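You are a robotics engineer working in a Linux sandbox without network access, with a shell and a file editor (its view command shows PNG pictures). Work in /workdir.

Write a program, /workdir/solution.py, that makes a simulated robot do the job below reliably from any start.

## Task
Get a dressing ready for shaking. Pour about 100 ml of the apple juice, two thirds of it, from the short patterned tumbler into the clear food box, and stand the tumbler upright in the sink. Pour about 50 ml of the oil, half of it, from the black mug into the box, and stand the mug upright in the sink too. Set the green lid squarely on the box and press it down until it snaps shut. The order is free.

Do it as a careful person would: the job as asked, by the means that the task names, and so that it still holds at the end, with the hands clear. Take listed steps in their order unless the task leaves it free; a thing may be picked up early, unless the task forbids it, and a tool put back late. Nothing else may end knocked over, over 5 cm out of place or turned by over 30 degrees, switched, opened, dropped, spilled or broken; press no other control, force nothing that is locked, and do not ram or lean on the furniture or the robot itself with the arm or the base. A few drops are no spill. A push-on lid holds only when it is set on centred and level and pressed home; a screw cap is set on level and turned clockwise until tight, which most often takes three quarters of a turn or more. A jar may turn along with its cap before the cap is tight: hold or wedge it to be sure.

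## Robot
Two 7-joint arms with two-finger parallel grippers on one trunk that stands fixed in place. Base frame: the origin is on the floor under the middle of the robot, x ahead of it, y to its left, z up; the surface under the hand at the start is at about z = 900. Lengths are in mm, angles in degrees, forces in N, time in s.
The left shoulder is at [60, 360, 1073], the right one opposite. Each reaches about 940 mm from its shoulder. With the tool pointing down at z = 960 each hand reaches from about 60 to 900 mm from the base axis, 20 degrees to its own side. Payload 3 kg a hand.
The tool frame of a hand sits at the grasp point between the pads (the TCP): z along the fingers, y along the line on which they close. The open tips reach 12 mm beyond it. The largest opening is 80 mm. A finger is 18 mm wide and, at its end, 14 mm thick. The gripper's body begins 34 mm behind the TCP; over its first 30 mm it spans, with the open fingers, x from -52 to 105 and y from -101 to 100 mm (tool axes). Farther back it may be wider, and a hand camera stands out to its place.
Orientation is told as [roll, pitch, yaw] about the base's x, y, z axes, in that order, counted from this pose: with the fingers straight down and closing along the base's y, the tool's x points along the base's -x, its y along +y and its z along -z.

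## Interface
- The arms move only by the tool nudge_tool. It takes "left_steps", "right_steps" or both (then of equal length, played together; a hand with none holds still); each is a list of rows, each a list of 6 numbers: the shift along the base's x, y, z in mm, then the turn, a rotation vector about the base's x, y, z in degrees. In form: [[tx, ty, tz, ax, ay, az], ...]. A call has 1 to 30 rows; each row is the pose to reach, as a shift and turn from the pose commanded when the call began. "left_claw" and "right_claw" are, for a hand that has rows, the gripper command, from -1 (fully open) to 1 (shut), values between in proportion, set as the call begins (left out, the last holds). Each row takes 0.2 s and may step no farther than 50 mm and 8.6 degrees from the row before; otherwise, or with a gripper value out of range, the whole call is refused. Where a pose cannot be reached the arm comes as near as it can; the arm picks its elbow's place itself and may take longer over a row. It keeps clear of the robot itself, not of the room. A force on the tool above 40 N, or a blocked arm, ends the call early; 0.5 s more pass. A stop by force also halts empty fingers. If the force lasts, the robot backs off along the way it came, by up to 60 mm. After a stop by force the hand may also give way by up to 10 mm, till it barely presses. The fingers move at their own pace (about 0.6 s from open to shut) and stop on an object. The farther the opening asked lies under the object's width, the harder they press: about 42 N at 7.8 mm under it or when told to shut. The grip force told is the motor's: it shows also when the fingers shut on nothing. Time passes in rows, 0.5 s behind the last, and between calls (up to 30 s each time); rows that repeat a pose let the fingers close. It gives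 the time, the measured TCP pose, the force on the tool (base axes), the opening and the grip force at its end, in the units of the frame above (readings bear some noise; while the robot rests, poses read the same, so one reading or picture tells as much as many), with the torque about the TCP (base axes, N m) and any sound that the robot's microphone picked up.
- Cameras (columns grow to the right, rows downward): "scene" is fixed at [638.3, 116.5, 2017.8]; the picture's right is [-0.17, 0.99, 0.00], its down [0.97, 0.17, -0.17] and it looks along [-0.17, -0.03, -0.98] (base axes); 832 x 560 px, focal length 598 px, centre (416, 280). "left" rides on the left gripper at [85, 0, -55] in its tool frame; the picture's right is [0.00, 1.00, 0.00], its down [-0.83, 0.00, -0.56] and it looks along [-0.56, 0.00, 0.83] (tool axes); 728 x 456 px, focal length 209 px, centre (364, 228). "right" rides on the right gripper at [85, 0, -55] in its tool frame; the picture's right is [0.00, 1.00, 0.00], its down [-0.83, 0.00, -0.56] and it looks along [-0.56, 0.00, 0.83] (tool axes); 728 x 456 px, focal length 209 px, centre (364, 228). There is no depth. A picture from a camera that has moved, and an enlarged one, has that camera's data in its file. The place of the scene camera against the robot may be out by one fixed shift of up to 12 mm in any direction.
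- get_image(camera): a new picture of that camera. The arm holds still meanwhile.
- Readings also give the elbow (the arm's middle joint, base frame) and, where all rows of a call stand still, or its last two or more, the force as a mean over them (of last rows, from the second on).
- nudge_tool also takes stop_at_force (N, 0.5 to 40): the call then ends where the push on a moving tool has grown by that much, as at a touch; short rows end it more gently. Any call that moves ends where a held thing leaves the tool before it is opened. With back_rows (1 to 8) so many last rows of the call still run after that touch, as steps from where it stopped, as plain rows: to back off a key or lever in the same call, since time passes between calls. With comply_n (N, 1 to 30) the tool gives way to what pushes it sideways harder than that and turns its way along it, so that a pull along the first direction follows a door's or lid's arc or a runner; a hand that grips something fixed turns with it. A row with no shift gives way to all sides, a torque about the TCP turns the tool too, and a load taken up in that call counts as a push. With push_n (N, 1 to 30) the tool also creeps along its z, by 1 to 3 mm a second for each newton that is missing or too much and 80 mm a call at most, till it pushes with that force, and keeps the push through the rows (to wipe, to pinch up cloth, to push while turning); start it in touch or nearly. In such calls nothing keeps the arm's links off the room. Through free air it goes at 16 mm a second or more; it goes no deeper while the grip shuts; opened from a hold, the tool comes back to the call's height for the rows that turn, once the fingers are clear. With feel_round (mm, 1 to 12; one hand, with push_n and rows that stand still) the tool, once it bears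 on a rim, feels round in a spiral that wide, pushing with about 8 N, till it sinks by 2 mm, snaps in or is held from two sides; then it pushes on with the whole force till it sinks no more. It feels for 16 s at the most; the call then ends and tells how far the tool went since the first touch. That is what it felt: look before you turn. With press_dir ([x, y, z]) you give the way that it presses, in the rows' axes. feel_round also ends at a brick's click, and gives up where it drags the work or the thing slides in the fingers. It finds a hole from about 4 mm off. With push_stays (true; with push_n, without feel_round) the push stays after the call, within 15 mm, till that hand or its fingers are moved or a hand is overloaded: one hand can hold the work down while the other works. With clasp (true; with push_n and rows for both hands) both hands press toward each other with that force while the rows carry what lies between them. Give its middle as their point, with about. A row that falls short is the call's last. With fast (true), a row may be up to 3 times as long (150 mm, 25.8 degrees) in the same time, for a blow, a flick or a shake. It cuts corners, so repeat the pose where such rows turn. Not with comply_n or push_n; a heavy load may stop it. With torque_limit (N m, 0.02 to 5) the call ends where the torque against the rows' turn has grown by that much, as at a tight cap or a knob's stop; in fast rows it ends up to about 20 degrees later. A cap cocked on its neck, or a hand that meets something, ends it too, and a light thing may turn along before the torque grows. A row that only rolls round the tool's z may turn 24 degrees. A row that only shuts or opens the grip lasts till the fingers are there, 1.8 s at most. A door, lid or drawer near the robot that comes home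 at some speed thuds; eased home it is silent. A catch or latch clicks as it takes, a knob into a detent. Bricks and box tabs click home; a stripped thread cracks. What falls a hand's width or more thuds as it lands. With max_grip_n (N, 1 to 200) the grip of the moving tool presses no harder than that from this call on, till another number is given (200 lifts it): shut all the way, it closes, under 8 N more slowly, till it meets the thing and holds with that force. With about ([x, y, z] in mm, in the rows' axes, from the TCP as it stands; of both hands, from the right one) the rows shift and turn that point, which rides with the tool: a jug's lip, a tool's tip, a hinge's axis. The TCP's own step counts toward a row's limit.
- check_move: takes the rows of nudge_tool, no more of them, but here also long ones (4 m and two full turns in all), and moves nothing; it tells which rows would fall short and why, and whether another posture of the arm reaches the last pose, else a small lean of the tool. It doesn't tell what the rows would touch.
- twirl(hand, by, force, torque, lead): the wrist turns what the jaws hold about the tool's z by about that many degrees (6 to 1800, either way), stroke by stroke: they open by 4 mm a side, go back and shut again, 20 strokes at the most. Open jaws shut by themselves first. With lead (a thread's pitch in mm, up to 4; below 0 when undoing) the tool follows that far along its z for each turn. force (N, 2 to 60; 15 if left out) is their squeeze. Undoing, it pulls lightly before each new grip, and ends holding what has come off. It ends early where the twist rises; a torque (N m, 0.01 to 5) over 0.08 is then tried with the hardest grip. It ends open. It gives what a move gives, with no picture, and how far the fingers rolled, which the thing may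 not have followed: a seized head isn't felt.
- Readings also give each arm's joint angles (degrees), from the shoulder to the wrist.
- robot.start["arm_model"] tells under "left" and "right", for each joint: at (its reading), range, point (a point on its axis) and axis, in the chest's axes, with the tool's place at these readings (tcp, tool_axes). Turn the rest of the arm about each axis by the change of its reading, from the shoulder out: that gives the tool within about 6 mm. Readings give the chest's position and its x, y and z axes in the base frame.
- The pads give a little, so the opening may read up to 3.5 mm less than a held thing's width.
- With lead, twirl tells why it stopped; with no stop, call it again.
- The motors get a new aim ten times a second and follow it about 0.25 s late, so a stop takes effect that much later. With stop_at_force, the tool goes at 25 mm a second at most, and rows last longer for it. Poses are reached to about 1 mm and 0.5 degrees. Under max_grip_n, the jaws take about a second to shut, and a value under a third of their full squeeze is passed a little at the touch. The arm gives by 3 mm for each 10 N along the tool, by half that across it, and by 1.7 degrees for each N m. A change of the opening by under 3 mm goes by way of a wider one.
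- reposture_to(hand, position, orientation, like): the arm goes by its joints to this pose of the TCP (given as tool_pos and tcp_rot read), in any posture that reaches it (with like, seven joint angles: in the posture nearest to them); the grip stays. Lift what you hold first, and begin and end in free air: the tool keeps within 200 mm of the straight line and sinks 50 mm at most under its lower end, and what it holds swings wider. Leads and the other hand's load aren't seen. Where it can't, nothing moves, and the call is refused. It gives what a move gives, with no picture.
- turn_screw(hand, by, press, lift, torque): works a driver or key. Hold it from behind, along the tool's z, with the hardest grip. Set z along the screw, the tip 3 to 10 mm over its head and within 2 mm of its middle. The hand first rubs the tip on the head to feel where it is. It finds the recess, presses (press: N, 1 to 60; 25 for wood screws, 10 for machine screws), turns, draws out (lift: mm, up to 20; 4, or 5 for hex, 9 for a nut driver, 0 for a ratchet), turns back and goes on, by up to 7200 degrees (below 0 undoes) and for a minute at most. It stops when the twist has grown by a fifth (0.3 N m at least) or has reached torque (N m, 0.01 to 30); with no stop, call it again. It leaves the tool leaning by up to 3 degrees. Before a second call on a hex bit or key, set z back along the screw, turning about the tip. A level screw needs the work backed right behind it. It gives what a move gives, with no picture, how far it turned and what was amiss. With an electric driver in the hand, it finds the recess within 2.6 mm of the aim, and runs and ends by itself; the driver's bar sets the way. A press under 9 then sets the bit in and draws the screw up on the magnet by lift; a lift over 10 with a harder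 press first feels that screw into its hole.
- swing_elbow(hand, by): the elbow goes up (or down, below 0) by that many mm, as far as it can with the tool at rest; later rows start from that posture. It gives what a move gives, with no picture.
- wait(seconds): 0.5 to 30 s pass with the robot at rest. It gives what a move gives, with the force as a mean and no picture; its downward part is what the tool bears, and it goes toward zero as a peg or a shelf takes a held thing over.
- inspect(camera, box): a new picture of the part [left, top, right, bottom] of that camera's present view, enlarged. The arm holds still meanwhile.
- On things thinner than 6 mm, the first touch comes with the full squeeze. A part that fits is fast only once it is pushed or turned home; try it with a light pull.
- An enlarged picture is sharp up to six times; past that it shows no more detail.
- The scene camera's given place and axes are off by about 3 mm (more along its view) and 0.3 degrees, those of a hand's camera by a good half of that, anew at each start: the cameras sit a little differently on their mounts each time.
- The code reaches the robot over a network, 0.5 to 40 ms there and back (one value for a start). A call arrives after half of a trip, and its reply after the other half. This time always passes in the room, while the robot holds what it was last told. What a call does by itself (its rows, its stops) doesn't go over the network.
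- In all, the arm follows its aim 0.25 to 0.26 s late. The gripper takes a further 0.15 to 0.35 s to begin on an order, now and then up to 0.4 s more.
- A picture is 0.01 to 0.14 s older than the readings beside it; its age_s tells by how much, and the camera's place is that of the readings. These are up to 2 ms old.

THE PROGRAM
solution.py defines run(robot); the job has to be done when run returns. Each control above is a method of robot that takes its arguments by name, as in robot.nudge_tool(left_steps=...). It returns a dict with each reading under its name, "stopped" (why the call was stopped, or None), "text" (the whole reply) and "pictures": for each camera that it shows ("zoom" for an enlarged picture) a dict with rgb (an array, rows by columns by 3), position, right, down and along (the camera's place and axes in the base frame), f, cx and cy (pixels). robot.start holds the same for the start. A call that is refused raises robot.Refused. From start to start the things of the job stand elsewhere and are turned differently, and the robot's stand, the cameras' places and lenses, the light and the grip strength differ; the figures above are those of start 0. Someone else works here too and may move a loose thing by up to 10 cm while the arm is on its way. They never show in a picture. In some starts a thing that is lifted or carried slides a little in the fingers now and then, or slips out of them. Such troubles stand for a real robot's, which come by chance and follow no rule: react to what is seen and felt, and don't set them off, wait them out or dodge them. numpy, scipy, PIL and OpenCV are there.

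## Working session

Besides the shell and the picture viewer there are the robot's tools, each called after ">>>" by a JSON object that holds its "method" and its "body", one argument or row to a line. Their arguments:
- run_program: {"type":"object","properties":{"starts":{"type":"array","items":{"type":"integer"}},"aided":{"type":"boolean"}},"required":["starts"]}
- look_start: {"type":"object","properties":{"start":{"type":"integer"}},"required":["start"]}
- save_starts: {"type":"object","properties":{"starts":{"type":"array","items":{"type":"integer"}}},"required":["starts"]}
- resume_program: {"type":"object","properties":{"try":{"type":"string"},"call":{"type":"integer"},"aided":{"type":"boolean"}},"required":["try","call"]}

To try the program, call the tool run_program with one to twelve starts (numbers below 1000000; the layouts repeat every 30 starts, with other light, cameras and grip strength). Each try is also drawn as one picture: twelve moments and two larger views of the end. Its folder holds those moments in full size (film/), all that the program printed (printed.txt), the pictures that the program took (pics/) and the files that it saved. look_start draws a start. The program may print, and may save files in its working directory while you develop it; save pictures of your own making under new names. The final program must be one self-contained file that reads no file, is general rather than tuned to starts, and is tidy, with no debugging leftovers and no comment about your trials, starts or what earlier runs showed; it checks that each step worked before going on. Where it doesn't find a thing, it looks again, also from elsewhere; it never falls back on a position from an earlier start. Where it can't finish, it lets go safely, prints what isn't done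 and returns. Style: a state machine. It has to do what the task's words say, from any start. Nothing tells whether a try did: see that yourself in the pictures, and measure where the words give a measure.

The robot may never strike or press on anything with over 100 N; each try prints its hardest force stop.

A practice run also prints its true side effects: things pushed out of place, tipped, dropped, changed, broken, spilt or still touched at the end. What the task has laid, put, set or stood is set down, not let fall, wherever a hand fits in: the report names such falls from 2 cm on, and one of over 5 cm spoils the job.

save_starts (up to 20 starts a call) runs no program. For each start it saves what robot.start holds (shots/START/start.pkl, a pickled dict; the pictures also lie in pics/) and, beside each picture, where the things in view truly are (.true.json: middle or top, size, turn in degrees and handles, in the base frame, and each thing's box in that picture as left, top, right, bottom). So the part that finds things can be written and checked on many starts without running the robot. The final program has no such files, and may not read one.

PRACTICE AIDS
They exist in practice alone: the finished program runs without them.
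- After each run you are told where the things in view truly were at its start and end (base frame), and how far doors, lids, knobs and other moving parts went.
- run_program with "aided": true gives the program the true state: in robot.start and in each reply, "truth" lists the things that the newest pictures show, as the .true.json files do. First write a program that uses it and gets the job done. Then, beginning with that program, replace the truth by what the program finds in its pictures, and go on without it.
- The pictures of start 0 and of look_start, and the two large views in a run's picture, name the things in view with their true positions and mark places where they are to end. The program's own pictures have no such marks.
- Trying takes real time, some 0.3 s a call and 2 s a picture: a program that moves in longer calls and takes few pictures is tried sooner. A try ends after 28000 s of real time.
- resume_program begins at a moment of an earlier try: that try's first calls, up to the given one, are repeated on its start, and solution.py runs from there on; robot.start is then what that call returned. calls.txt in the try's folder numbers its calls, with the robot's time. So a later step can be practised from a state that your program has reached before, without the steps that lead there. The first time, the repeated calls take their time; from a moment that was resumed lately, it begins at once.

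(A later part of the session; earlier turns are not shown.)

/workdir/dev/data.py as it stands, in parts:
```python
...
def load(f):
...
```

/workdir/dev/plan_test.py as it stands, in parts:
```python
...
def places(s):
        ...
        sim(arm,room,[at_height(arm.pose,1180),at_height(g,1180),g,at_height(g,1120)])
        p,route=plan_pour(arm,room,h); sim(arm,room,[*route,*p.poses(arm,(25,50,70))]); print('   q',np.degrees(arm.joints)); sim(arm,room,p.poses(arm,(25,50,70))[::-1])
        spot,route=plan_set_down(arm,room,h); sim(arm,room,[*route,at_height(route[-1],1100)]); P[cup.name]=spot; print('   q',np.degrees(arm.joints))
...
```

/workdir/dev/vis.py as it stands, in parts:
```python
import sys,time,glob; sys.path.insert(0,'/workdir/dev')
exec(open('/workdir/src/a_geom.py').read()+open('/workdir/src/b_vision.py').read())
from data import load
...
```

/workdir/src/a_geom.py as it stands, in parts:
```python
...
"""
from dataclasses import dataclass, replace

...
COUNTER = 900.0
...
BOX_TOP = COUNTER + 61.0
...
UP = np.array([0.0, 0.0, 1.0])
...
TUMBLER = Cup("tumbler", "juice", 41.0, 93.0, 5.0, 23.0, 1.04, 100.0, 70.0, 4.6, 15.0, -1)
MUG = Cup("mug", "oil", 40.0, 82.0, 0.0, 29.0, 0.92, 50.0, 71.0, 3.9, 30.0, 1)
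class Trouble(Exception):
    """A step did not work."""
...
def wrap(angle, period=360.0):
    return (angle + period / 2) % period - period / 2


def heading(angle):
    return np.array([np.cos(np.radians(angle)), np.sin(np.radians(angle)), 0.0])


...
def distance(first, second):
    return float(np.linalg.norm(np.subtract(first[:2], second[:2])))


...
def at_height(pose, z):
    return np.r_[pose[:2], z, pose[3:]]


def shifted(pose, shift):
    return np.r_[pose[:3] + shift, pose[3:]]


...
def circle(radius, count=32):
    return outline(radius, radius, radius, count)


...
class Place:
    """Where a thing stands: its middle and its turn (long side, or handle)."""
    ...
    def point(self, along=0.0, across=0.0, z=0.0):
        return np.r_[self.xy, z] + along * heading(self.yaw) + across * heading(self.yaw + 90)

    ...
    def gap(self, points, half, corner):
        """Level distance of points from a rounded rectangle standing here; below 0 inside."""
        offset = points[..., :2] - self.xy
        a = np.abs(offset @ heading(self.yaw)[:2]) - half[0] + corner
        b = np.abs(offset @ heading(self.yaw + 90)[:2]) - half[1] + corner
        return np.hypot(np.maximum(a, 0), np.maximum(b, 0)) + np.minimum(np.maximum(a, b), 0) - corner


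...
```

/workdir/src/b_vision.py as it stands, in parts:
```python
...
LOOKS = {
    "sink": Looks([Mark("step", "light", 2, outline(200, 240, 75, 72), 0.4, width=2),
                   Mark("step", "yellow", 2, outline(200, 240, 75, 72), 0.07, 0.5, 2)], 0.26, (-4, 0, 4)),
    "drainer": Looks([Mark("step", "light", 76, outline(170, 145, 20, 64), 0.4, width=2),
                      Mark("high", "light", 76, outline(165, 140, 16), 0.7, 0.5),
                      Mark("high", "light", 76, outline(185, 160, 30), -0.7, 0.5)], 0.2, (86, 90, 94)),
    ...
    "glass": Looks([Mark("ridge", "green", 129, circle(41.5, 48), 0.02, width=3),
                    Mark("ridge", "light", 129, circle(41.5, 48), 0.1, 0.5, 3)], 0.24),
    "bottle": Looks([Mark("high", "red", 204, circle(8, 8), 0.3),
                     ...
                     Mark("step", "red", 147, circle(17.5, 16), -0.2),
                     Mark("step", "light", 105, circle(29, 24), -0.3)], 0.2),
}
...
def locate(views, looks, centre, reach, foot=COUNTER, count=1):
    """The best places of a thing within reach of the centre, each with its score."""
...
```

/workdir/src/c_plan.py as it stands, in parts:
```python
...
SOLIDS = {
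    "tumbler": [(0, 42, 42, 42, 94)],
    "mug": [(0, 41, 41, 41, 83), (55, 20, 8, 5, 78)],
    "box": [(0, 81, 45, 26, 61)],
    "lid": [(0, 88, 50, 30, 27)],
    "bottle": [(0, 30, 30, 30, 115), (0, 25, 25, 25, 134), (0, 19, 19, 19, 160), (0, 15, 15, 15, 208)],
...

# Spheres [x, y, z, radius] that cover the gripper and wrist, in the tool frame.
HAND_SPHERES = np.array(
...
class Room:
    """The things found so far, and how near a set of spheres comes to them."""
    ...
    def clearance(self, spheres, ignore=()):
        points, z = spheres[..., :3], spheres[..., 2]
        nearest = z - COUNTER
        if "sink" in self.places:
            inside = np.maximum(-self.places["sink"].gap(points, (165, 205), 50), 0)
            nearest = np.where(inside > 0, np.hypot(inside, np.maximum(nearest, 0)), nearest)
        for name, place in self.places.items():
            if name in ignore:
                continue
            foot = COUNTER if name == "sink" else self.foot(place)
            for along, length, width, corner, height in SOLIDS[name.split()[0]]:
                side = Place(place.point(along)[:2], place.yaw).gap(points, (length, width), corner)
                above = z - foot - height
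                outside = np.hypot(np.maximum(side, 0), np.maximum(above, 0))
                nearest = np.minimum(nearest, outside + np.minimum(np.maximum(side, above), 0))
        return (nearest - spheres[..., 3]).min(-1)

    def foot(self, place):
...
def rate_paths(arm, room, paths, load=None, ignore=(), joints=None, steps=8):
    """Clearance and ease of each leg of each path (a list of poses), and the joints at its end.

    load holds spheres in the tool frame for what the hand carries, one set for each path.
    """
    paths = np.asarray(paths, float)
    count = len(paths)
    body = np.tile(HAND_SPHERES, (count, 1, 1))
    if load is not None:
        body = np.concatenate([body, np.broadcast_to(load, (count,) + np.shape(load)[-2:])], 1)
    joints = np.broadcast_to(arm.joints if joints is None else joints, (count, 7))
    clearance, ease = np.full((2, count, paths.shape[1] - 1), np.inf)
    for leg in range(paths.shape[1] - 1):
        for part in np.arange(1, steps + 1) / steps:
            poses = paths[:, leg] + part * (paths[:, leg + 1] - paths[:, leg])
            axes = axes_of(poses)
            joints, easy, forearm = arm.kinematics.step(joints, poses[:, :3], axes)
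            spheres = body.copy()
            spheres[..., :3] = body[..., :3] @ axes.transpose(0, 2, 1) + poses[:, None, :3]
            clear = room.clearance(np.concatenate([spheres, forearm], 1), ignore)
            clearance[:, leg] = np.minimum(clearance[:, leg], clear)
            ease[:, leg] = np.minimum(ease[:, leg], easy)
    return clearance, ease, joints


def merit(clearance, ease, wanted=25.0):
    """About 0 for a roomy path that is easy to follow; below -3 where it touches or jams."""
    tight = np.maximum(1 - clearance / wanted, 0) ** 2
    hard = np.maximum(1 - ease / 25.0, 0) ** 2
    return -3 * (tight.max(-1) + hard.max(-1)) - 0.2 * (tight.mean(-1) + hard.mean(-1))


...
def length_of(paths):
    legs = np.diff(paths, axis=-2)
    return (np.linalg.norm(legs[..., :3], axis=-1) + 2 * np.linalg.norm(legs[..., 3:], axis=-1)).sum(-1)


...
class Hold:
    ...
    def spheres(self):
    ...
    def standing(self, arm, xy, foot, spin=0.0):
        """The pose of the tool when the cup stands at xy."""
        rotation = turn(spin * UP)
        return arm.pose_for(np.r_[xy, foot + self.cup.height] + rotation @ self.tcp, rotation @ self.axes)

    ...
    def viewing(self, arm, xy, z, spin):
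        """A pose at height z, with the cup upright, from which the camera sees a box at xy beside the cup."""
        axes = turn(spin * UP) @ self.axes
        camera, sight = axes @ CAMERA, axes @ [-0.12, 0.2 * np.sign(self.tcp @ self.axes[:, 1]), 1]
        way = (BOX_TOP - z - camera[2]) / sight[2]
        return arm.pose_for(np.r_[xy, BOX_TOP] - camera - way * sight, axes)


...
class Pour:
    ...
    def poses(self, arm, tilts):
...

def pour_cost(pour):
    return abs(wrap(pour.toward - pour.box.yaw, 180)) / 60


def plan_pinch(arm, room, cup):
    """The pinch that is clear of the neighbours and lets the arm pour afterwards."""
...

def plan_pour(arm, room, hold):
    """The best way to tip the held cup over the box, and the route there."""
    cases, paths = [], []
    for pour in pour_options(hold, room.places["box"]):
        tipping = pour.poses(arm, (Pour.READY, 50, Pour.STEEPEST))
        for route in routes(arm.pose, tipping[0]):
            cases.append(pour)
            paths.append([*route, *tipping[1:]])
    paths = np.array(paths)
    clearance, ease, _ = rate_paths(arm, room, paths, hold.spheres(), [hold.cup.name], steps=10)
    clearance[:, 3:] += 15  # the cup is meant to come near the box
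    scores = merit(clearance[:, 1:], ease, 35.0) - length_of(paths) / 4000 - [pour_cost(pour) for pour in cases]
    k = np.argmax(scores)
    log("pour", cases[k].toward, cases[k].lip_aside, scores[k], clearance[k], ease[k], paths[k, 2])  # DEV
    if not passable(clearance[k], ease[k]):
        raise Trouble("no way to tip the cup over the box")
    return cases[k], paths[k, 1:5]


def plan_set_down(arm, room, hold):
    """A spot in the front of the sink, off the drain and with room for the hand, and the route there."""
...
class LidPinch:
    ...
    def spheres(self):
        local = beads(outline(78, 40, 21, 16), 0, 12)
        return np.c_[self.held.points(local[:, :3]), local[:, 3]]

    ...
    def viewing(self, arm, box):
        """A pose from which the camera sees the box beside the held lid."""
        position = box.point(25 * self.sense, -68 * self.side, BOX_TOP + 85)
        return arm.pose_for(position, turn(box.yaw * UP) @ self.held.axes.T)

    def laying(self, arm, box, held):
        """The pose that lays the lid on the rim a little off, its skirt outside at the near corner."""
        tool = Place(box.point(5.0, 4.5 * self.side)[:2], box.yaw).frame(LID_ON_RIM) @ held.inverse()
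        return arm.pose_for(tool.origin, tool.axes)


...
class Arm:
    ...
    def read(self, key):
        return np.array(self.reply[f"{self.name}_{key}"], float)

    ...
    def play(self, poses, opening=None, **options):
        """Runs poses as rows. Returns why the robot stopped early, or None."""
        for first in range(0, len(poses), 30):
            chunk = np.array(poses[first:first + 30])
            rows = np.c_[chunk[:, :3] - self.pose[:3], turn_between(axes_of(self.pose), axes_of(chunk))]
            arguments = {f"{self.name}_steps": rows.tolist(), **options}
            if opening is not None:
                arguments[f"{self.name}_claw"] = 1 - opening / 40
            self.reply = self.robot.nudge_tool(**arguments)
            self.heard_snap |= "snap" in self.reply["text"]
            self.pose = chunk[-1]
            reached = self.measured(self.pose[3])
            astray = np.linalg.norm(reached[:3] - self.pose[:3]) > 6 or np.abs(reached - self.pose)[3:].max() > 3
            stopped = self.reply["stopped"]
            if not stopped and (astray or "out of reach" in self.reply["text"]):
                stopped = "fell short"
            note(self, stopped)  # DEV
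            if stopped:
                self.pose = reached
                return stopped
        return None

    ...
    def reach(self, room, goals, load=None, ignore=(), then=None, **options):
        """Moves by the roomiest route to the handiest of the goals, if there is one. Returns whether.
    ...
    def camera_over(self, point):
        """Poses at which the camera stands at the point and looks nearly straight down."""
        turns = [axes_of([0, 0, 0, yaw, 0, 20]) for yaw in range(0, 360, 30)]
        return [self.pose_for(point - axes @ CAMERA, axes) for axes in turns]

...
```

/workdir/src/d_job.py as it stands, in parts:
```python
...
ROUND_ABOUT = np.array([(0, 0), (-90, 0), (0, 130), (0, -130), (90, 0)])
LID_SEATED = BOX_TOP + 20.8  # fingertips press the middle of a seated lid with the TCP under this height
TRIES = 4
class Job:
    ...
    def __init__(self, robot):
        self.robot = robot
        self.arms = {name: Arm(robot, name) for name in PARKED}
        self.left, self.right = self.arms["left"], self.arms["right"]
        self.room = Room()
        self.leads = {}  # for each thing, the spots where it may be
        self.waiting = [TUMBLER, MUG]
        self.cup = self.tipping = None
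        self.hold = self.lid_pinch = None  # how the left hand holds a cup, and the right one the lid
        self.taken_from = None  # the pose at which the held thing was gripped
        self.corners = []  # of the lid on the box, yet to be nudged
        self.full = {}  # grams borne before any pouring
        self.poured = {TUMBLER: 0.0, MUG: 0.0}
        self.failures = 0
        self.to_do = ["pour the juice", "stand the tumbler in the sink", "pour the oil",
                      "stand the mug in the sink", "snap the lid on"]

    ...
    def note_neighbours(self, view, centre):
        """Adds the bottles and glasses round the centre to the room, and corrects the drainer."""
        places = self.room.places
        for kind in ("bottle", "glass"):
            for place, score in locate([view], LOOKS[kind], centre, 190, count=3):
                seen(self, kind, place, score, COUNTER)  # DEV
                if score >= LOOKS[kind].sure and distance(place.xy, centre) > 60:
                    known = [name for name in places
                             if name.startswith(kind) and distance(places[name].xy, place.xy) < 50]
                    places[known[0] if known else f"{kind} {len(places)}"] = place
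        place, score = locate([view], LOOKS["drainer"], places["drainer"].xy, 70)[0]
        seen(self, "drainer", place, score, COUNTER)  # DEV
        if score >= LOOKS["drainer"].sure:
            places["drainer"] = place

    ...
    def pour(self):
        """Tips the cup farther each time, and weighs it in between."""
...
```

```bash
cd /workdir && python - <<'E'
import re
def sub(f,a,b,n=1):
    s=open(f).read(); assert s.count(a)>=1,(f,a); s=s.replace(a,b) if n==0 else s.replace(a,b,n); open(f,'w').write(s)
sub('src/b_vision.py','0.1, 0.5, 3)], 0.24)','0.1, 0.5, 3)], 0.21)')
sub('src/b_vision.py','circle(29, 24), -0.3)], 0.2)','circle(29, 24), -0.3)], 0.235)')
sub('src/a_geom.py','from dataclasses import dataclass, replace','from dataclasses import dataclass')
sub('src/c_plan.py','''# Spheres [x, y, z, radius] that cover''','''# The robot's own shoulders and mast: (x, y, radius, top).
COLUMNS = [(60, 360, 95, 1200), (60, -360, 95, 1200), (0, 0, 70, 2000)]

# Spheres [x, y, z, radius] that cover''')
sub('src/c_plan.py','''        for name, place in self.places.items():
            if name in ignore:
                continue
            foot = COUNTER if name == "sink" else self.foot(place)
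            for along, length, width, corner, height in SOLIDS[name.split()[0]]:
                side = Place(place.point(along)[:2], place.yaw).gap(points, (length, width), corner)
                above = z - foot - height
                outside = np.hypot(np.maximum(side, 0), np.maximum(above, 0))
                nearest = np.minimum(nearest, outside + np.minimum(np.maximum(side, above), 0))
        return (nearest - spheres[..., 3]).min(-1)
''','''        for place, half, corner, top in self.solids(ignore):
            side, above = place.gap(points, half, corner), z - top
            outside = np.hypot(np.maximum(side, 0), np.maximum(above, 0))
            nearest = np.minimum(nearest, outside + np.minimum(np.maximum(side, above), 0))
        return (nearest - spheres[..., 3]).min(-1)

    def solids(self, ignore):
        for x, y, radius, top in COLUMNS:
            yield Place(np.array([x, y])), (radius, radius), radius, top
        for name, place in self.places.items():
            if name not in ignore:
                foot = COUNTER if name == "sink" else self.foot(place)
                for along, length, width, corner, height in SOLIDS[name.split()[0]]:
                    yield Place(place.point(along)[:2], place.yaw), (length, width), corner, foot + height
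''')
sub('src/c_plan.py','''def pour_cost(pour):
    return abs(wrap(pour.toward - pour.box.yaw, 180)) / 60
''','''def pour_cost(pour, failed=()):
    """Tipping askew to the box counts against a pour, and more so a like one having failed."""
    alike = [other for other in failed
             if other.lip_aside == pour.lip_aside and abs(wrap(other.toward - pour.toward)) < 30]
    return abs(wrap(pour.toward - pour.box.yaw, 180)) / 60 + 1.5 * len(alike)
''')
sub('src/c_plan.py','def plan_pour(arm, room, hold):','def plan_pour(arm, room, hold, failed):')
sub('src/c_plan.py','''    scores = merit(clearance[:, 1:], ease, 35.0) - length_of(paths) / 4000 - [pour_cost(pour) for pour in cases]
''','''    scores = merit(clearance[:, 1:], ease, 35.0) - length_of(paths) / 4000
    scores -= [pour_cost(pour, failed) for pour in cases]
''')
sub('src/c_plan.py','box.point(5.0, 4.5 * self.side)','box.point(5.3, 4.0 * self.side)')
sub('src/d_job.py','LID_SEATED = BOX_TOP + 20.8','LID_SEATED = BOX_TOP + 22.0')
sub('src/d_job.py','plan_pour(arm, room, hold)','plan_pour(arm, room, hold, self.failed_pours)',0)
sub('src/d_job.py','''        self.failures = 0
        self.to_do''','''        self.failures = 0
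        self.failed_pours = []
        self.to_do''')
sub('src/d_job.py','''                if stopped:
                    raise Trouble(f"the pour was cut''','''                if stopped:
                    self.failed_pours.append(self.tipping)
                    raise Trouble(f"the pour was cut''')
sub('src/d_job.py','''        self.failures = 0
        self.cup = self.waiting''','''        self.failures, self.failed_pours = 0, []
        self.cup = self.waiting''')
sub('src/d_job.py','''            for place, score in locate([view], LOOKS[kind], centre, 190, count=3):''','''            for place, score in reversed(locate([view], LOOKS[kind], centre, 190, count=3)):''')
sub('src/d_job.py','distance(places[name].xy, place.xy) < 50]','distance(places[name].xy, place.xy) < 58]')
sub('dev/plan_test.py','plan_pour(arm,room,h)','plan_pour(arm,room,h,[])')
E
python dev/plan_test.py 14 4 9 1 >/dev/null; cat log.txt | cut -c1-200; python - <<'E'
import json
for s in range(30):
    t={}
    for c in ['scene','left','right']:
        for th in json.load(open(f'/workdir/shots/{s}/pics/000_{c}.true.json'))['things']: t[th['name']]=th
    print(s,[(n[:3],t[n]['centre'][:2],t[n]['yaw']) for n in('patterned tumbler','mug','food box') if n in t])
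E
```

```text
pinch tumbler 310 [675.8  30.7 970.   40.    5.    0. ] -0.41 -0.41 -0.62
pour 0.0 -45 -0.2 [25.7 39.5 62.8 42.9 41.2 43.8] [28.9 34.1 46.2 46.6 42.5 31.7] [ 481.1  -84.2 1115.    -2.9   -3.9    8.8]
set Place(xy=array([571., 303.]), yaw=160.0) -0.28 [31.  46.8 41.4 41.4 37.4] [47.2 32.2 26.2 41.2 32.6] [ 312.4   69.3 1066.5 -102.9   -3.9    8.8] [ 558.3  337.8  820.  -160.     5.     0. ]
pinch mug -58.0 [ 328.2  291.7  953.  -148.     0.     0. ] -34.99 -34.99 -52.49
pinch tumbler 310 [675.8  80.7 970.   40.    5.    0. ] -0.41 -0.41 -0.62
pour 80.0 -45 -0.16 [25.7 40.1 51.6 42.9 41.2 43.8] [36.7 40.8 43.3 43.4 35.  27.1] [ 490.6  -20.9 1115.    37.1   -3.9    8.8]
set Place(xy=array([546., 393.]), yaw=0.0) -0.61 [32.2 63.4 34.2 58.1 22.6] [43.2 40.3 41.4 47.5 40.8] [ 437.6  121.1 1110.    37.1   -3.9    8.8] [569.8 364.7 820.   40.    5.    0. ]
pinch mug 63.0 [ 371.4  438.9  953.  -207.     0.     0. ] -4.06 -4.06 -6.39
pinch tumbler 315 [ 678.2  -17.2  970.  -135.7   -5.1   17. ] -0.67 -0.67 -1.0
pour 90.0 -45 -0.14 [25.7 36.5 63.  43.1 41.6 44.2] [24.7 28.1 47.  51.7 32.4 26.5] [ 542.2 -104.9 1115.  -134.8    3.8    8.1]
set Place(xy=array([546., 293.]), yaw=20.0) -0.49 [32.4 63.6 34.  34.  24.9] [51.1 39.9 40.2 48.9 44. ] [ 382.8   42.4 1110.  -124.8    3.8    8.1] [ 579.5  277.4  820.  -115.7   -5.1   17. ]
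pinch mug -21.0 [382.6 367.2 953.   69.    0.    0. ] -6.25 -6.25 -9.68
pinch tumbler 310 [675.8  30.7 970.   40.    5.    0. ] -0.41 -0.41 -0.62
pour 90.0 -45 -0.13 [25.7 36.1 57.3 42.9 41.2 43.8] [28.5 31.1 30.1 30.2 33.6 48.5] [ 568.   -72.  1115.    42.1   -3.9    8.8]
set Place(xy=array([571., 303.]), yaw=160.0) -0.33 [32.2 63.4 37.  41.4 41.4] [30.  45.1 40.1 41.2 35.2] [ 399.3   81.6 1110.   -57.9   -3.9    8.8] [ 558.3  337.8  820.  -160.     5.     0. ]
pinch mug 69.0 [348.6 538.2 953.  159.    0.    0. ] -2.34 -2.13 -3.51
pour 90.0 45 -2.35 [84.8 52.1 53.7 43.2 41.7 42.3] [ 4.6  9.9 24.6 41.6 30.4 30.5] [ 377.9  180.7 1115.    57.    -8.8   -8.8]
set Place(xy=array([571., 513.]), yaw=419.0) -0.32 [34.  73.4 38.5 38.5 33.6] [41.2 24.4 25.7 51.8 46.5] [ 391.   153.3 1110.    -3.    -8.8   -8.8] [594.9 483.5 803.   39.    0.    0. ]
0 [('pat', [752.0, 59.0], -78.0), ('mug', [379.0, 406.0], -174.0), ('foo', [477.0, -135.0], 19.0)]
1 [('pat', [652.0, 59.0], -78.0), ('mug', [318.0, 503.0], 179.0), ('foo', [434.0, -132.0], -90.0)]
2 [('pat', [752.0, 109.0], -78.0), ('mug', [377.0, 363.0], 124.0), ('foo', [582.0, -79.0], 86.0)]
3 [('pat', [752.0, 9.0], -78.0), ('mug', [384.0, 431.0], -150.0), ('foo', [427.0, -178.0], 38.0)]
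4 [('pat', [652.0, 109.0], -78.0), ('mug', [371.0, 403.0], -7.0), ('foo', [287.0, -76.0], 80.0)]
5 [('pat', [752.0, 109.0], -78.0), ('mug', [464.0, 457.0], -150.0), ('foo', [505.0, -72.0], -150.0)]
6 [('pat', [752.0, 9.0], -78.0), ('mug', [394.0, 289.0], -45.0), ('foo', [480.0, -150.0], -90.0)]
7 [('pat', [702.0, 109.0], -78.0), ('mug', [424.0, 554.0], 63.0), ('foo', [394.0, -63.0], 0.0)]
8 [('pat', [652.0, 59.0], -78.0), ('mug', [327.0, 433.0], -129.0), ('foo', [386.0, -146.0], -26.0)]
9 [('pat', [652.0, 9.0], -78.0), ('mug', [336.0, 368.0], -131.0), ('foo', [380.0, -150.0], -90.0)]
10 [('pat', [652.0, 9.0], -78.0), ('mug', [361.0, 404.0], 111.0), ('foo', [411.0, -172.0], 145.0)]
11 [('pat', [702.0, 109.0], -78.0), ('mug', [344.0, 463.0], 14.0), ('foo', [424.0, -92.0], -159.0)]
12 [('pat', [702.0, 109.0], -78.0), ('mug', [411.0, 399.0], -14.0), ('foo', [441.0, -91.0], -148.0)]
13 [('pat', [752.0, 9.0], -78.0), ('mug', [411.0, 416.0], -64.0), ('foo', [459.0, -195.0], -174.0)]
14 [('pat', [652.0, 59.0], -78.0), ('mug', [325.0, 323.0], -3.0), ('foo', [329.0, -173.0], 0.0)]
15 [('pat', [702.0, 59.0], -78.0), ('mug', [334.0, 407.0], 76.0), ('foo', [483.0, -134.0], 96.0)]
16 [('pat', [702.0, 109.0], -78.0), ('mug', [378.0, 322.0], 171.0), ('foo', [466.0, -68.0], 18.0)]
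17 [('pat', [702.0, 109.0], -78.0), ('mug', [340.0, 409.0], 74.0), ('foo', [498.0, -58.0], 8.0)]
18 [('pat', [702.0, 59.0], -78.0), ('mug', [384.0, 486.0], 144.0), ('foo', [390.0, -96.0], -2.0)]
19 [('pat', [652.0, 59.0], -78.0), ('mug', [359.0, 513.0], -28.0), ('foo', [432.0, -124.0], 159.0)]
20 [('pat', [752.0, 109.0], -78.0), ('mug', [457.0, 552.0], -73.0), ('foo', [428.0, -89.0], -177.0)]
21 [('pat', [752.0, 109.0], -78.0), ('mug', [417.0, 527.0], 4.0), ('foo', [531.0, -88.0], 35.0)]
22 [('pat', [702.0, 109.0], -78.0), ('mug', [405.0, 454.0], -162.0), ('foo', [452.0, -86.0], 155.0)]
23 [('pat', [702.0, 9.0], -78.0), ('mug', [374.0, 400.0], -108.0), ('foo', [458.0, -153.0], 11.0)]
24 [('pat', [702.0, 59.0], -78.0), ('mug', [372.0, 424.0], 99.0), ('foo', [438.0, -133.0], 94.0)]
25 [('pat', [752.0, 9.0], -78.0), ('mug', [384.0, 385.0], -105.0), ('foo', [449.0, -187.0], -171.0)]
26 [('pat', [652.0, 9.0], -78.0), ('mug', [307.0, 391.0], -73.0), ('foo', [359.0, -182.0], -174.0)]
27 [('pat', [752.0, 9.0], -78.0), ('mug', [451.0, 285.0], 180.0), ('foo', [426.0, -175.0], 141.0)]
28 [('pat', [802.0, 59.0], -78.0), ('mug', [468.0, 360.0], 127.0), ('foo', [572.0, -141.0], 11.0)]
29 [('pat', [652.0, 9.0], -78.0), ('mug', [333.0, 281.0], -135.0), ('foo', [433.0, -162.0], 10.0)]
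```

```bash
cd /workdir && python - <<'E'
def sub(f,a,b,n=1):
    s=open(f).read(); assert s.count(a)>=1,(f,a); s=s.replace(a,b) if n==0 else s.replace(a,b,n); open(f,'w').write(s)
sub('src/c_plan.py','''COLUMNS = [(60, 360, 95, 1200), (60, -360, 95, 1200), (0, 0, 70, 2000)]''','''COLUMNS = {"left": (60, 360, 90, 1200), "right": (60, -360, 90, 1200), "mast": (0, 0, 50, 2000)}''')
sub('src/c_plan.py','''        for x, y, radius, top in COLUMNS:
            yield Place(np.array([x, y])), (radius, radius), radius, top
''','''        for name, (x, y, radius, top) in COLUMNS.items():
            if name not in ignore:
                yield Place(np.array([x, y])), (radius, radius), radius, top
''')
sub('src/c_plan.py','room.clearance(np.concatenate([spheres, forearm], 1), ignore)','room.clearance(np.concatenate([spheres, forearm], 1), (*ignore, arm.name))')
E
python dev/plan_test.py 14 4 9 26 29 | grep -i trouble; cat log.txt | cut -c1-200; grep -h "pinch mug" runs/02[89]*/log.txt
```

```text
TROUBLE no room to take the mug
pinch tumbler 310 [675.8  30.7 970.   40.    5.    0. ] -0.41 -0.41 -0.62
pour 0.0 -45 -0.2 [25.7 39.5 62.8 42.9 41.2 43.8] [28.9 34.1 46.2 46.6 42.5 31.7] [ 481.1  -84.2 1115.    -2.9   -3.9    8.8]
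set Place(xy=array([571., 303.]), yaw=160.0) -0.28 [31.  46.8 41.4 41.4 37.4] [47.2 32.2 26.2 41.2 32.6] [ 312.4   69.3 1066.5 -102.9   -3.9    8.8] [ 558.3  337.8  820.  -160.     5.     0. ]
pinch mug -58.0 [328.2 291.7 953.   32.    0.    0. ] -3.14 -3.14 -4.7
pinch tumbler 310 [675.8  80.7 970.   40.    5.    0. ] -0.41 -0.41 -0.62
pour 80.0 -45 -0.16 [25.7 40.1 62.8 42.9 41.2 43.8] [36.7 40.8 43.3 43.4 35.  27.1] [ 490.6  -20.9 1115.    37.1   -3.9    8.8]
set Place(xy=array([546., 393.]), yaw=0.0) -0.61 [32.2 63.4 34.2 58.1 22.6] [43.2 40.3 41.4 47.5 40.8] [ 437.6  121.1 1110.    37.1   -3.9    8.8] [569.8 364.7 820.   40.    5.    0. ]
pinch mug 63.0 [ 371.4  438.9  953.  -207.     0.     0. ] -1.28 -1.28 -1.93
pour 80.0 -45 -0.57 [167.  120.4  53.5  43.   41.5  42. ] [17.7 20.4 37.4 40.5 34.1 25.9] [ 338.5  157.  1115.   -86.    -8.8    8.8]
set Place(xy=array([571., 563.]), yaw=233.0) -0.31 [31.1 52.1 36.2 48.6 30.6] [40.7 31.  33.1 53.9 48.4] [ 448.7  203.1 1076.6   34.    -8.8    8.8] [591.7 531.1 803.   33.    0.    0. ]
pinch tumbler 315 [ 678.2  -17.2  970.  -135.7   -5.1   17. ] -0.67 -0.67 -1.0
pour 90.0 -45 -0.14 [25.7 36.5 63.  43.1 41.6 44.2] [24.7 28.1 47.  51.7 32.4 26.5] [ 542.2 -104.9 1115.  -134.8    3.8    8.1]
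set Place(xy=array([546., 293.]), yaw=20.0) -0.49 [32.4 63.6 34.  34.  24.9] [51.1 39.9 40.2 48.9 44. ] [ 382.8   42.4 1110.  -124.8    3.8    8.1] [ 579.5  277.4  820.  -115.7   -5.1   17. ]
pinch mug -21.0 [ 382.6  367.2  953.  -111.     0.     0. ] -1.73 -1.63 -2.64
pour 90.0 -45 -0.25 [167.  102.7  74.9  43.2  41.7  42.3] [23.8 23.6 34.4 54.9 43.3 22. ] [ 394.7   86.2 1115.  -123.     8.8   -8.8]
set Place(xy=array([556., 443.]), yaw=209.0) -0.26 [31.3 47.3 35.6 35.6 32.5] [54.5 24.2 24.9 47.6 42. ] [ 385.8  111.6 1056.6 -133.     8.8   -8.8] [ 584.7  418.1  803.  -131.     0.     0. ]
pinch tumbler 315 [ 678.2  -17.2  970.  -135.7   -5.1   17. ] -0.66 -0.66 -1.0
pour -174.0 -45 -0.17 [25.7 38.1 63.  43.1 41.6 44.2] [24.8 26.5 46.3 53.4 56.8 44.1] [ 538.4  -84.3 1115.   -86.8    3.8    8.1]
set Place(xy=array([546., 293.]), yaw=20.0) -0.49 [31.2 46.3 33.6 34.  24.9] [54.  37.9 38.  48.9 43.4] [ 379.1   62.9 1066.5  -76.8    3.8    8.1] [ 579.5  277.4  820.  -115.7   -5.1   17. ]
pinch mug 17.0 [338.4 418.4 953.  -73.    0.    0. ] -2.96 -2.96 -4.44
pour -174.0 -45 -0.35 [171.  116.   56.9  43.4  42.   42.7] [20.2 23.4 24.9 25.8 35.6 32.6] [ 369.6  133.9 1160.   -56.     8.8   -8.8]
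set Place(xy=array([556., 443.]), yaw=227.0) -0.41 [47.3 51.9 34.3 34.3 34.3] [24.  21.4 39.8 47.4 41.9] [ 382.3  133.2 1215.   -86.     8.8   -8.8] [ 583.8  417.1  803.  -133.     0.     0. ]
pinch tumbler 315 [ 678.2  -17.2  970.  -135.7   -5.1   17. ] -0.66 -0.66 -0.99
pour 190.0 45 -0.13 [25.7 33.4 58.9 43.1 41.4 44.1] [24.9 27.8 42.5 43.1 47.  56.1] [ 578.8  -98.8 1115.  -129.     4.2   25.6]
set Place(xy=array([546., 293.]), yaw=20.0) -0.48 [32.4 63.5 34.  34.  24.9] [42.7 47.3 45.9 48.9 43.5] [ 419.5   48.5 1110.  -119.     4.2   25.6] [ 579.5  277.4  820.  -115.7   -5.1   17. ]
pinch mug -25.0 [379.5 277.  953.   65.    0.    0. ] -1.47 -1.47 -2.21
pour 190.0 -45 -0.29 [167.   47.1  37.5  43.   41.6  42. ] [24.9 25.8 58.4 61.4 59.9 55.7] [ 426.    74.6 1115.   -75.    -8.8    8.8]
set Place(xy=array([571., 463.]), yaw=185.0) -0.59 [31.2 28.5 61.6 61.6 25.2] [62.5 40.9 40.4 48.3 42.8] [ 419.8  150.4 1076.6  -95.    -8.8    8.8] [587.1 428.6 803.   25.    0.    0. ]
pinch mug 370.0 [421.2 306.9 953.  100.    0.    0. ] -0.62 -0.62 -0.93
pinch mug 9.5 [451.3 543.6 953.   99.5   0.    0. ] -0.0 -0.0 -0.0
pinch mug 339.5 [374.8 433.8 953.   69.5   0.    0. ] -1.64 -1.57 -2.46
pinch mug 339.5 [379.7 368.8 953.   69.5   0.    0. ] -1.58 -1.58 -2.37
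pinch mug -0.5 [406.6 389.2 953.  -90.5   0.    0. ] -1.01 -0.92 -1.51
pinch mug 73.0 [ 339.3  495.1  953.  -197.     0.     0. ] -1.23 -1.23 -1.84
pinch mug 403.0 [421.2 428.7 953.  -47.    0.    0. ] -0.59 -0.59 -0.89
pinch mug 384.0 [438.8 445.2 953.  114.    0.    0. ] -0.14 -0.14 -0.21
pinch mug 56.5 [ 329.1  357.2  953.  -213.5    0.     0. ] -2.77 -2.77 -4.15
pinch mug 23.0 [365.  404.5 953.  113.    0.    0. ] -1.6 -1.6 -2.41
pinch mug 6.5 [372.7 398.1 953.   96.5   0.    0. ] -1.81 -1.81 -2.71
pinch mug 34.0 [428.3 495.3 953.  124.    0.    0. ] -0.21 -0.21 -0.31
```

View /workdir/runs/029_start14/film/03_76s.png

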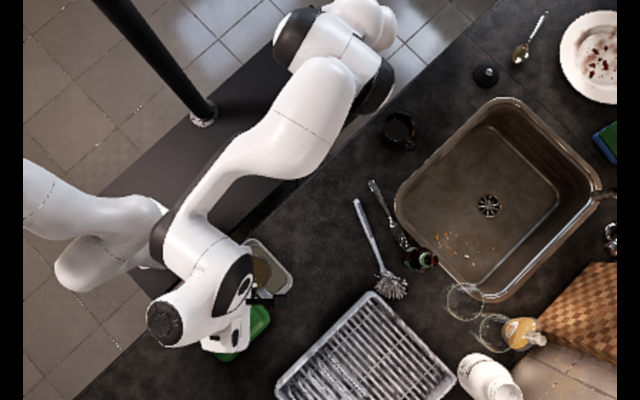

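```bash
cd /workdir && cat > dev/plan_test.py <<'E'
import pickle,json,sys,time,types,os
src=''.join(open(f'/workdir/src/{f}.py').read() for f in ('a_geom','c_plan'))
def log(*a):
    if a[0] in SHOW: print('  ',*[round(float(x),2) if isinstance(x,(float,np.floating)) else x for x in a])
SHOW=os.environ.get('SHOW','pinch pour set').split()
exec(src)
np.set_printoptions(precision=1, suppress=True, linewidth=200)
def places(s):
    t={}
    for c in ['scene','left','right']:
        for th in json.load(open(f'/workdir/shots/{s}/pics/000_{c}.true.json'))['things']: t[th['name']]=th
    if 'patterned tumbler' not in t or 'mug' not in t or 'food box' not in t: return None
    tu=np.array(t['patterned tumbler']['centre'][:2]); P={}
    P['tumbler']=Place(tu); P['bottle']=Place(tu+[-76,65]); P['glass 1']=Place(tu+[58,66]); P['glass 2']=Place(tu+[158,69]); P['drainer']=Place(tu+[46,-236],90); P['sink']=Place(tu+[-31,349]); P['lid']=Place(tu+[-262,-380],90)
    m=t['mug']; P['mug']=Place(np.array(m['centre'][:2])-17*heading(m['yaw'])[:2],m['yaw']); b=t['food box']; P['box']=Place(np.array(b['centre'][:2]),b['yaw'])
    return P
class Fake(Arm):
    def move(self,keys,**k):
        c,e,j=rate_paths(self,Room(),[[self.pose,*keys]],steps=16); self.reply=dict(self.reply); self.reply[self.name+'_joint angles']=np.degrees(j[0]); self.pose=np.array(keys[-1]); self.worst=min(getattr(self,'worst',99),e.min())
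if __name__=='__main__':
  for s in map(int,sys.argv[1:]):
    P=places(s)
    if P is None: print('skip',s); continue
    rob=types.SimpleNamespace(start=pickle.load(open(f'/workdir/shots/{s}/start.pkl','rb')))
    arm=Fake(rob,'left'); room=Room(); room.places=P; print('=====',s,P['box'],P['mug']); t0=time.time()
    arm.move([np.array((570, 90, 1240, 0, 0, 0.))])
    try:
      for cup in (TUMBLER,MUG):
        assert arm.reach(room,arm.camera_over(np.r_[P[cup.name].xy,1270 if cup is TUMBLER else 1215]))
        h=plan_pinch(arm,room,cup); g=h.standing(arm,P[cup.name].xy,COUNTER)
        arm.move([at_height(arm.pose,1150),at_height(g,1150),g]); 
        if 'q' in SHOW: print('   q',np.degrees(arm.joints))
        arm.move([shifted(g,25*UP)]); del P[cup.name]
        p,route=plan_pour(arm,room,h,[])
        assert arm.reach(room,[h.viewing(arm,P['box'].xy,1068,spin) for spin in range(0,360,30)],h.spheres(),then=route[-1])
        p,route=plan_pour(arm,room,h,[]); arm.move([*route,*p.poses(arm,(25,50,70))]); arm.move(p.poses(arm,(25,50,70))[::-1])
        spot,route=plan_set_down(arm,room,h); arm.move([*route,at_height(route[-1],1010)]); P[cup.name]=spot
    except Trouble as e: print('TROUBLE',e)
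    print('  worst ease',round(arm.worst,1))
E
SHOW="pinch q" python dev/plan_test.py 14 26 1 8 9 29 11 15 | grep -v tumbler
```

```text
===== 14 Place(xy=array([ 329., -173.]), yaw=0.0) Place(xy=array([308. , 323.9]), yaw=-3.0)
   q [25.6 34.9  3.8 82.3 -4.3 67.6 70.7]
   pinch mug 52.0 [ 331.4  353.8  953.  -218.     0.     0. ] -2.68 -2.68 -4.02
   q [  45.   -60.6  -53.8  171.9  -50.5   65.7 -180.2]
  worst ease 2.1
===== 26 Place(xy=array([ 359., -182.]), yaw=-174.0) Place(xy=array([302. , 407.3]), yaw=-73.0)
   q [ 19.4  40.8  22.8  76.6 -34.2  71.3 -85.3]
   pinch mug -3.0 [340.  405.3 953.  -93.    0.    0. ] -2.79 -2.79 -4.18
   q [ 18.  -44.5 -34.1 172.3 -30.4  51.  -80.6]
  worst ease 1.7
===== 1 Place(xy=array([ 434., -132.]), yaw=-90.0) Place(xy=array([335. , 502.7]), yaw=179.0)
   q [22.6 35.   7.8 82.3 -6.7 67.7 72. ]
   pinch mug 89.0 [ 335.7  540.7  953.  -181.     0.     0. ] -0.91 -0.91 -1.36
   q [  22.2  -50.6  -61.5  162.3  -51.3   60.5 -176.7]
  worst ease 11.7
===== 8 Place(xy=array([ 386., -146.]), yaw=-26.0) Place(xy=array([337.7, 446.2]), yaw=-129.0)
   q [21.9 35.1  8.7 82.3 -7.3 67.8 72.3]
   pinch mug -19.0 [373.6 433.8 953.   71.    0.    0. ] -1.29 -1.29 -1.94
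   q [-57.6 -42.2  50.7 164.9  40.8  52.9  28. ]
  worst ease 9.1
===== 9 Place(xy=array([ 380., -150.]), yaw=-90.0) Place(xy=array([347.2, 380.8]), yaw=-131.0)
   q [ 19.2  40.8  23.   76.6 -34.3  71.3 -85.2]
   pinch mug -21.0 [382.6 367.2 953.   69.    0.    0. ] -1.5 -1.5 -2.25
   q [-33.4 -35.2  37.2 166.1  28.5  47.   47.1]
  worst ease 7.9
===== 29 Place(xy=array([ 433., -162.]), yaw=10.0) Place(xy=array([345., 293.]), yaw=-135.0)
   q [ 17.8  41.2  25.1  76.6 -35.7  71.8 -84.6]
   pinch mug -25.0 [379.5 277.  953.   65.    0.    0. ] -1.27 -1.27 -1.91
   q [-20.6 -34.6  40.2 164.8  30.   47.2  57.8]
  worst ease 9.2
===== 11 Place(xy=array([424., -92.]), yaw=-159.0) Place(xy=array([327.5, 458.9]), yaw=14.0)
   q [  6.9  39.6  26.7  80.3 -37.5  67.8 -91.7]
   pinch mug 84.0 [ 331.5  496.7  953.  -186.     0.     0. ] -1.5 -1.5 -2.25
   q [  26.2  -58.   -60.5  166.1  -54.2   65.6 -173.1]
  worst ease 7.9
===== 15 Place(xy=array([ 483., -134.]), yaw=96.0) Place(xy=array([329.9, 390.5]), yaw=76.0)
   q [ 15.1  42.6  21.9  74.1 -35.   68.8 -95.3]
   pinch mug 21.0 [365.4 404.1 953.  111.    0.    0. ] -1.72 -1.72 -2.58
   q [-48.3 -43.7  47.  167.3  39.3  53.   74.3]
  worst ease 6.7
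```

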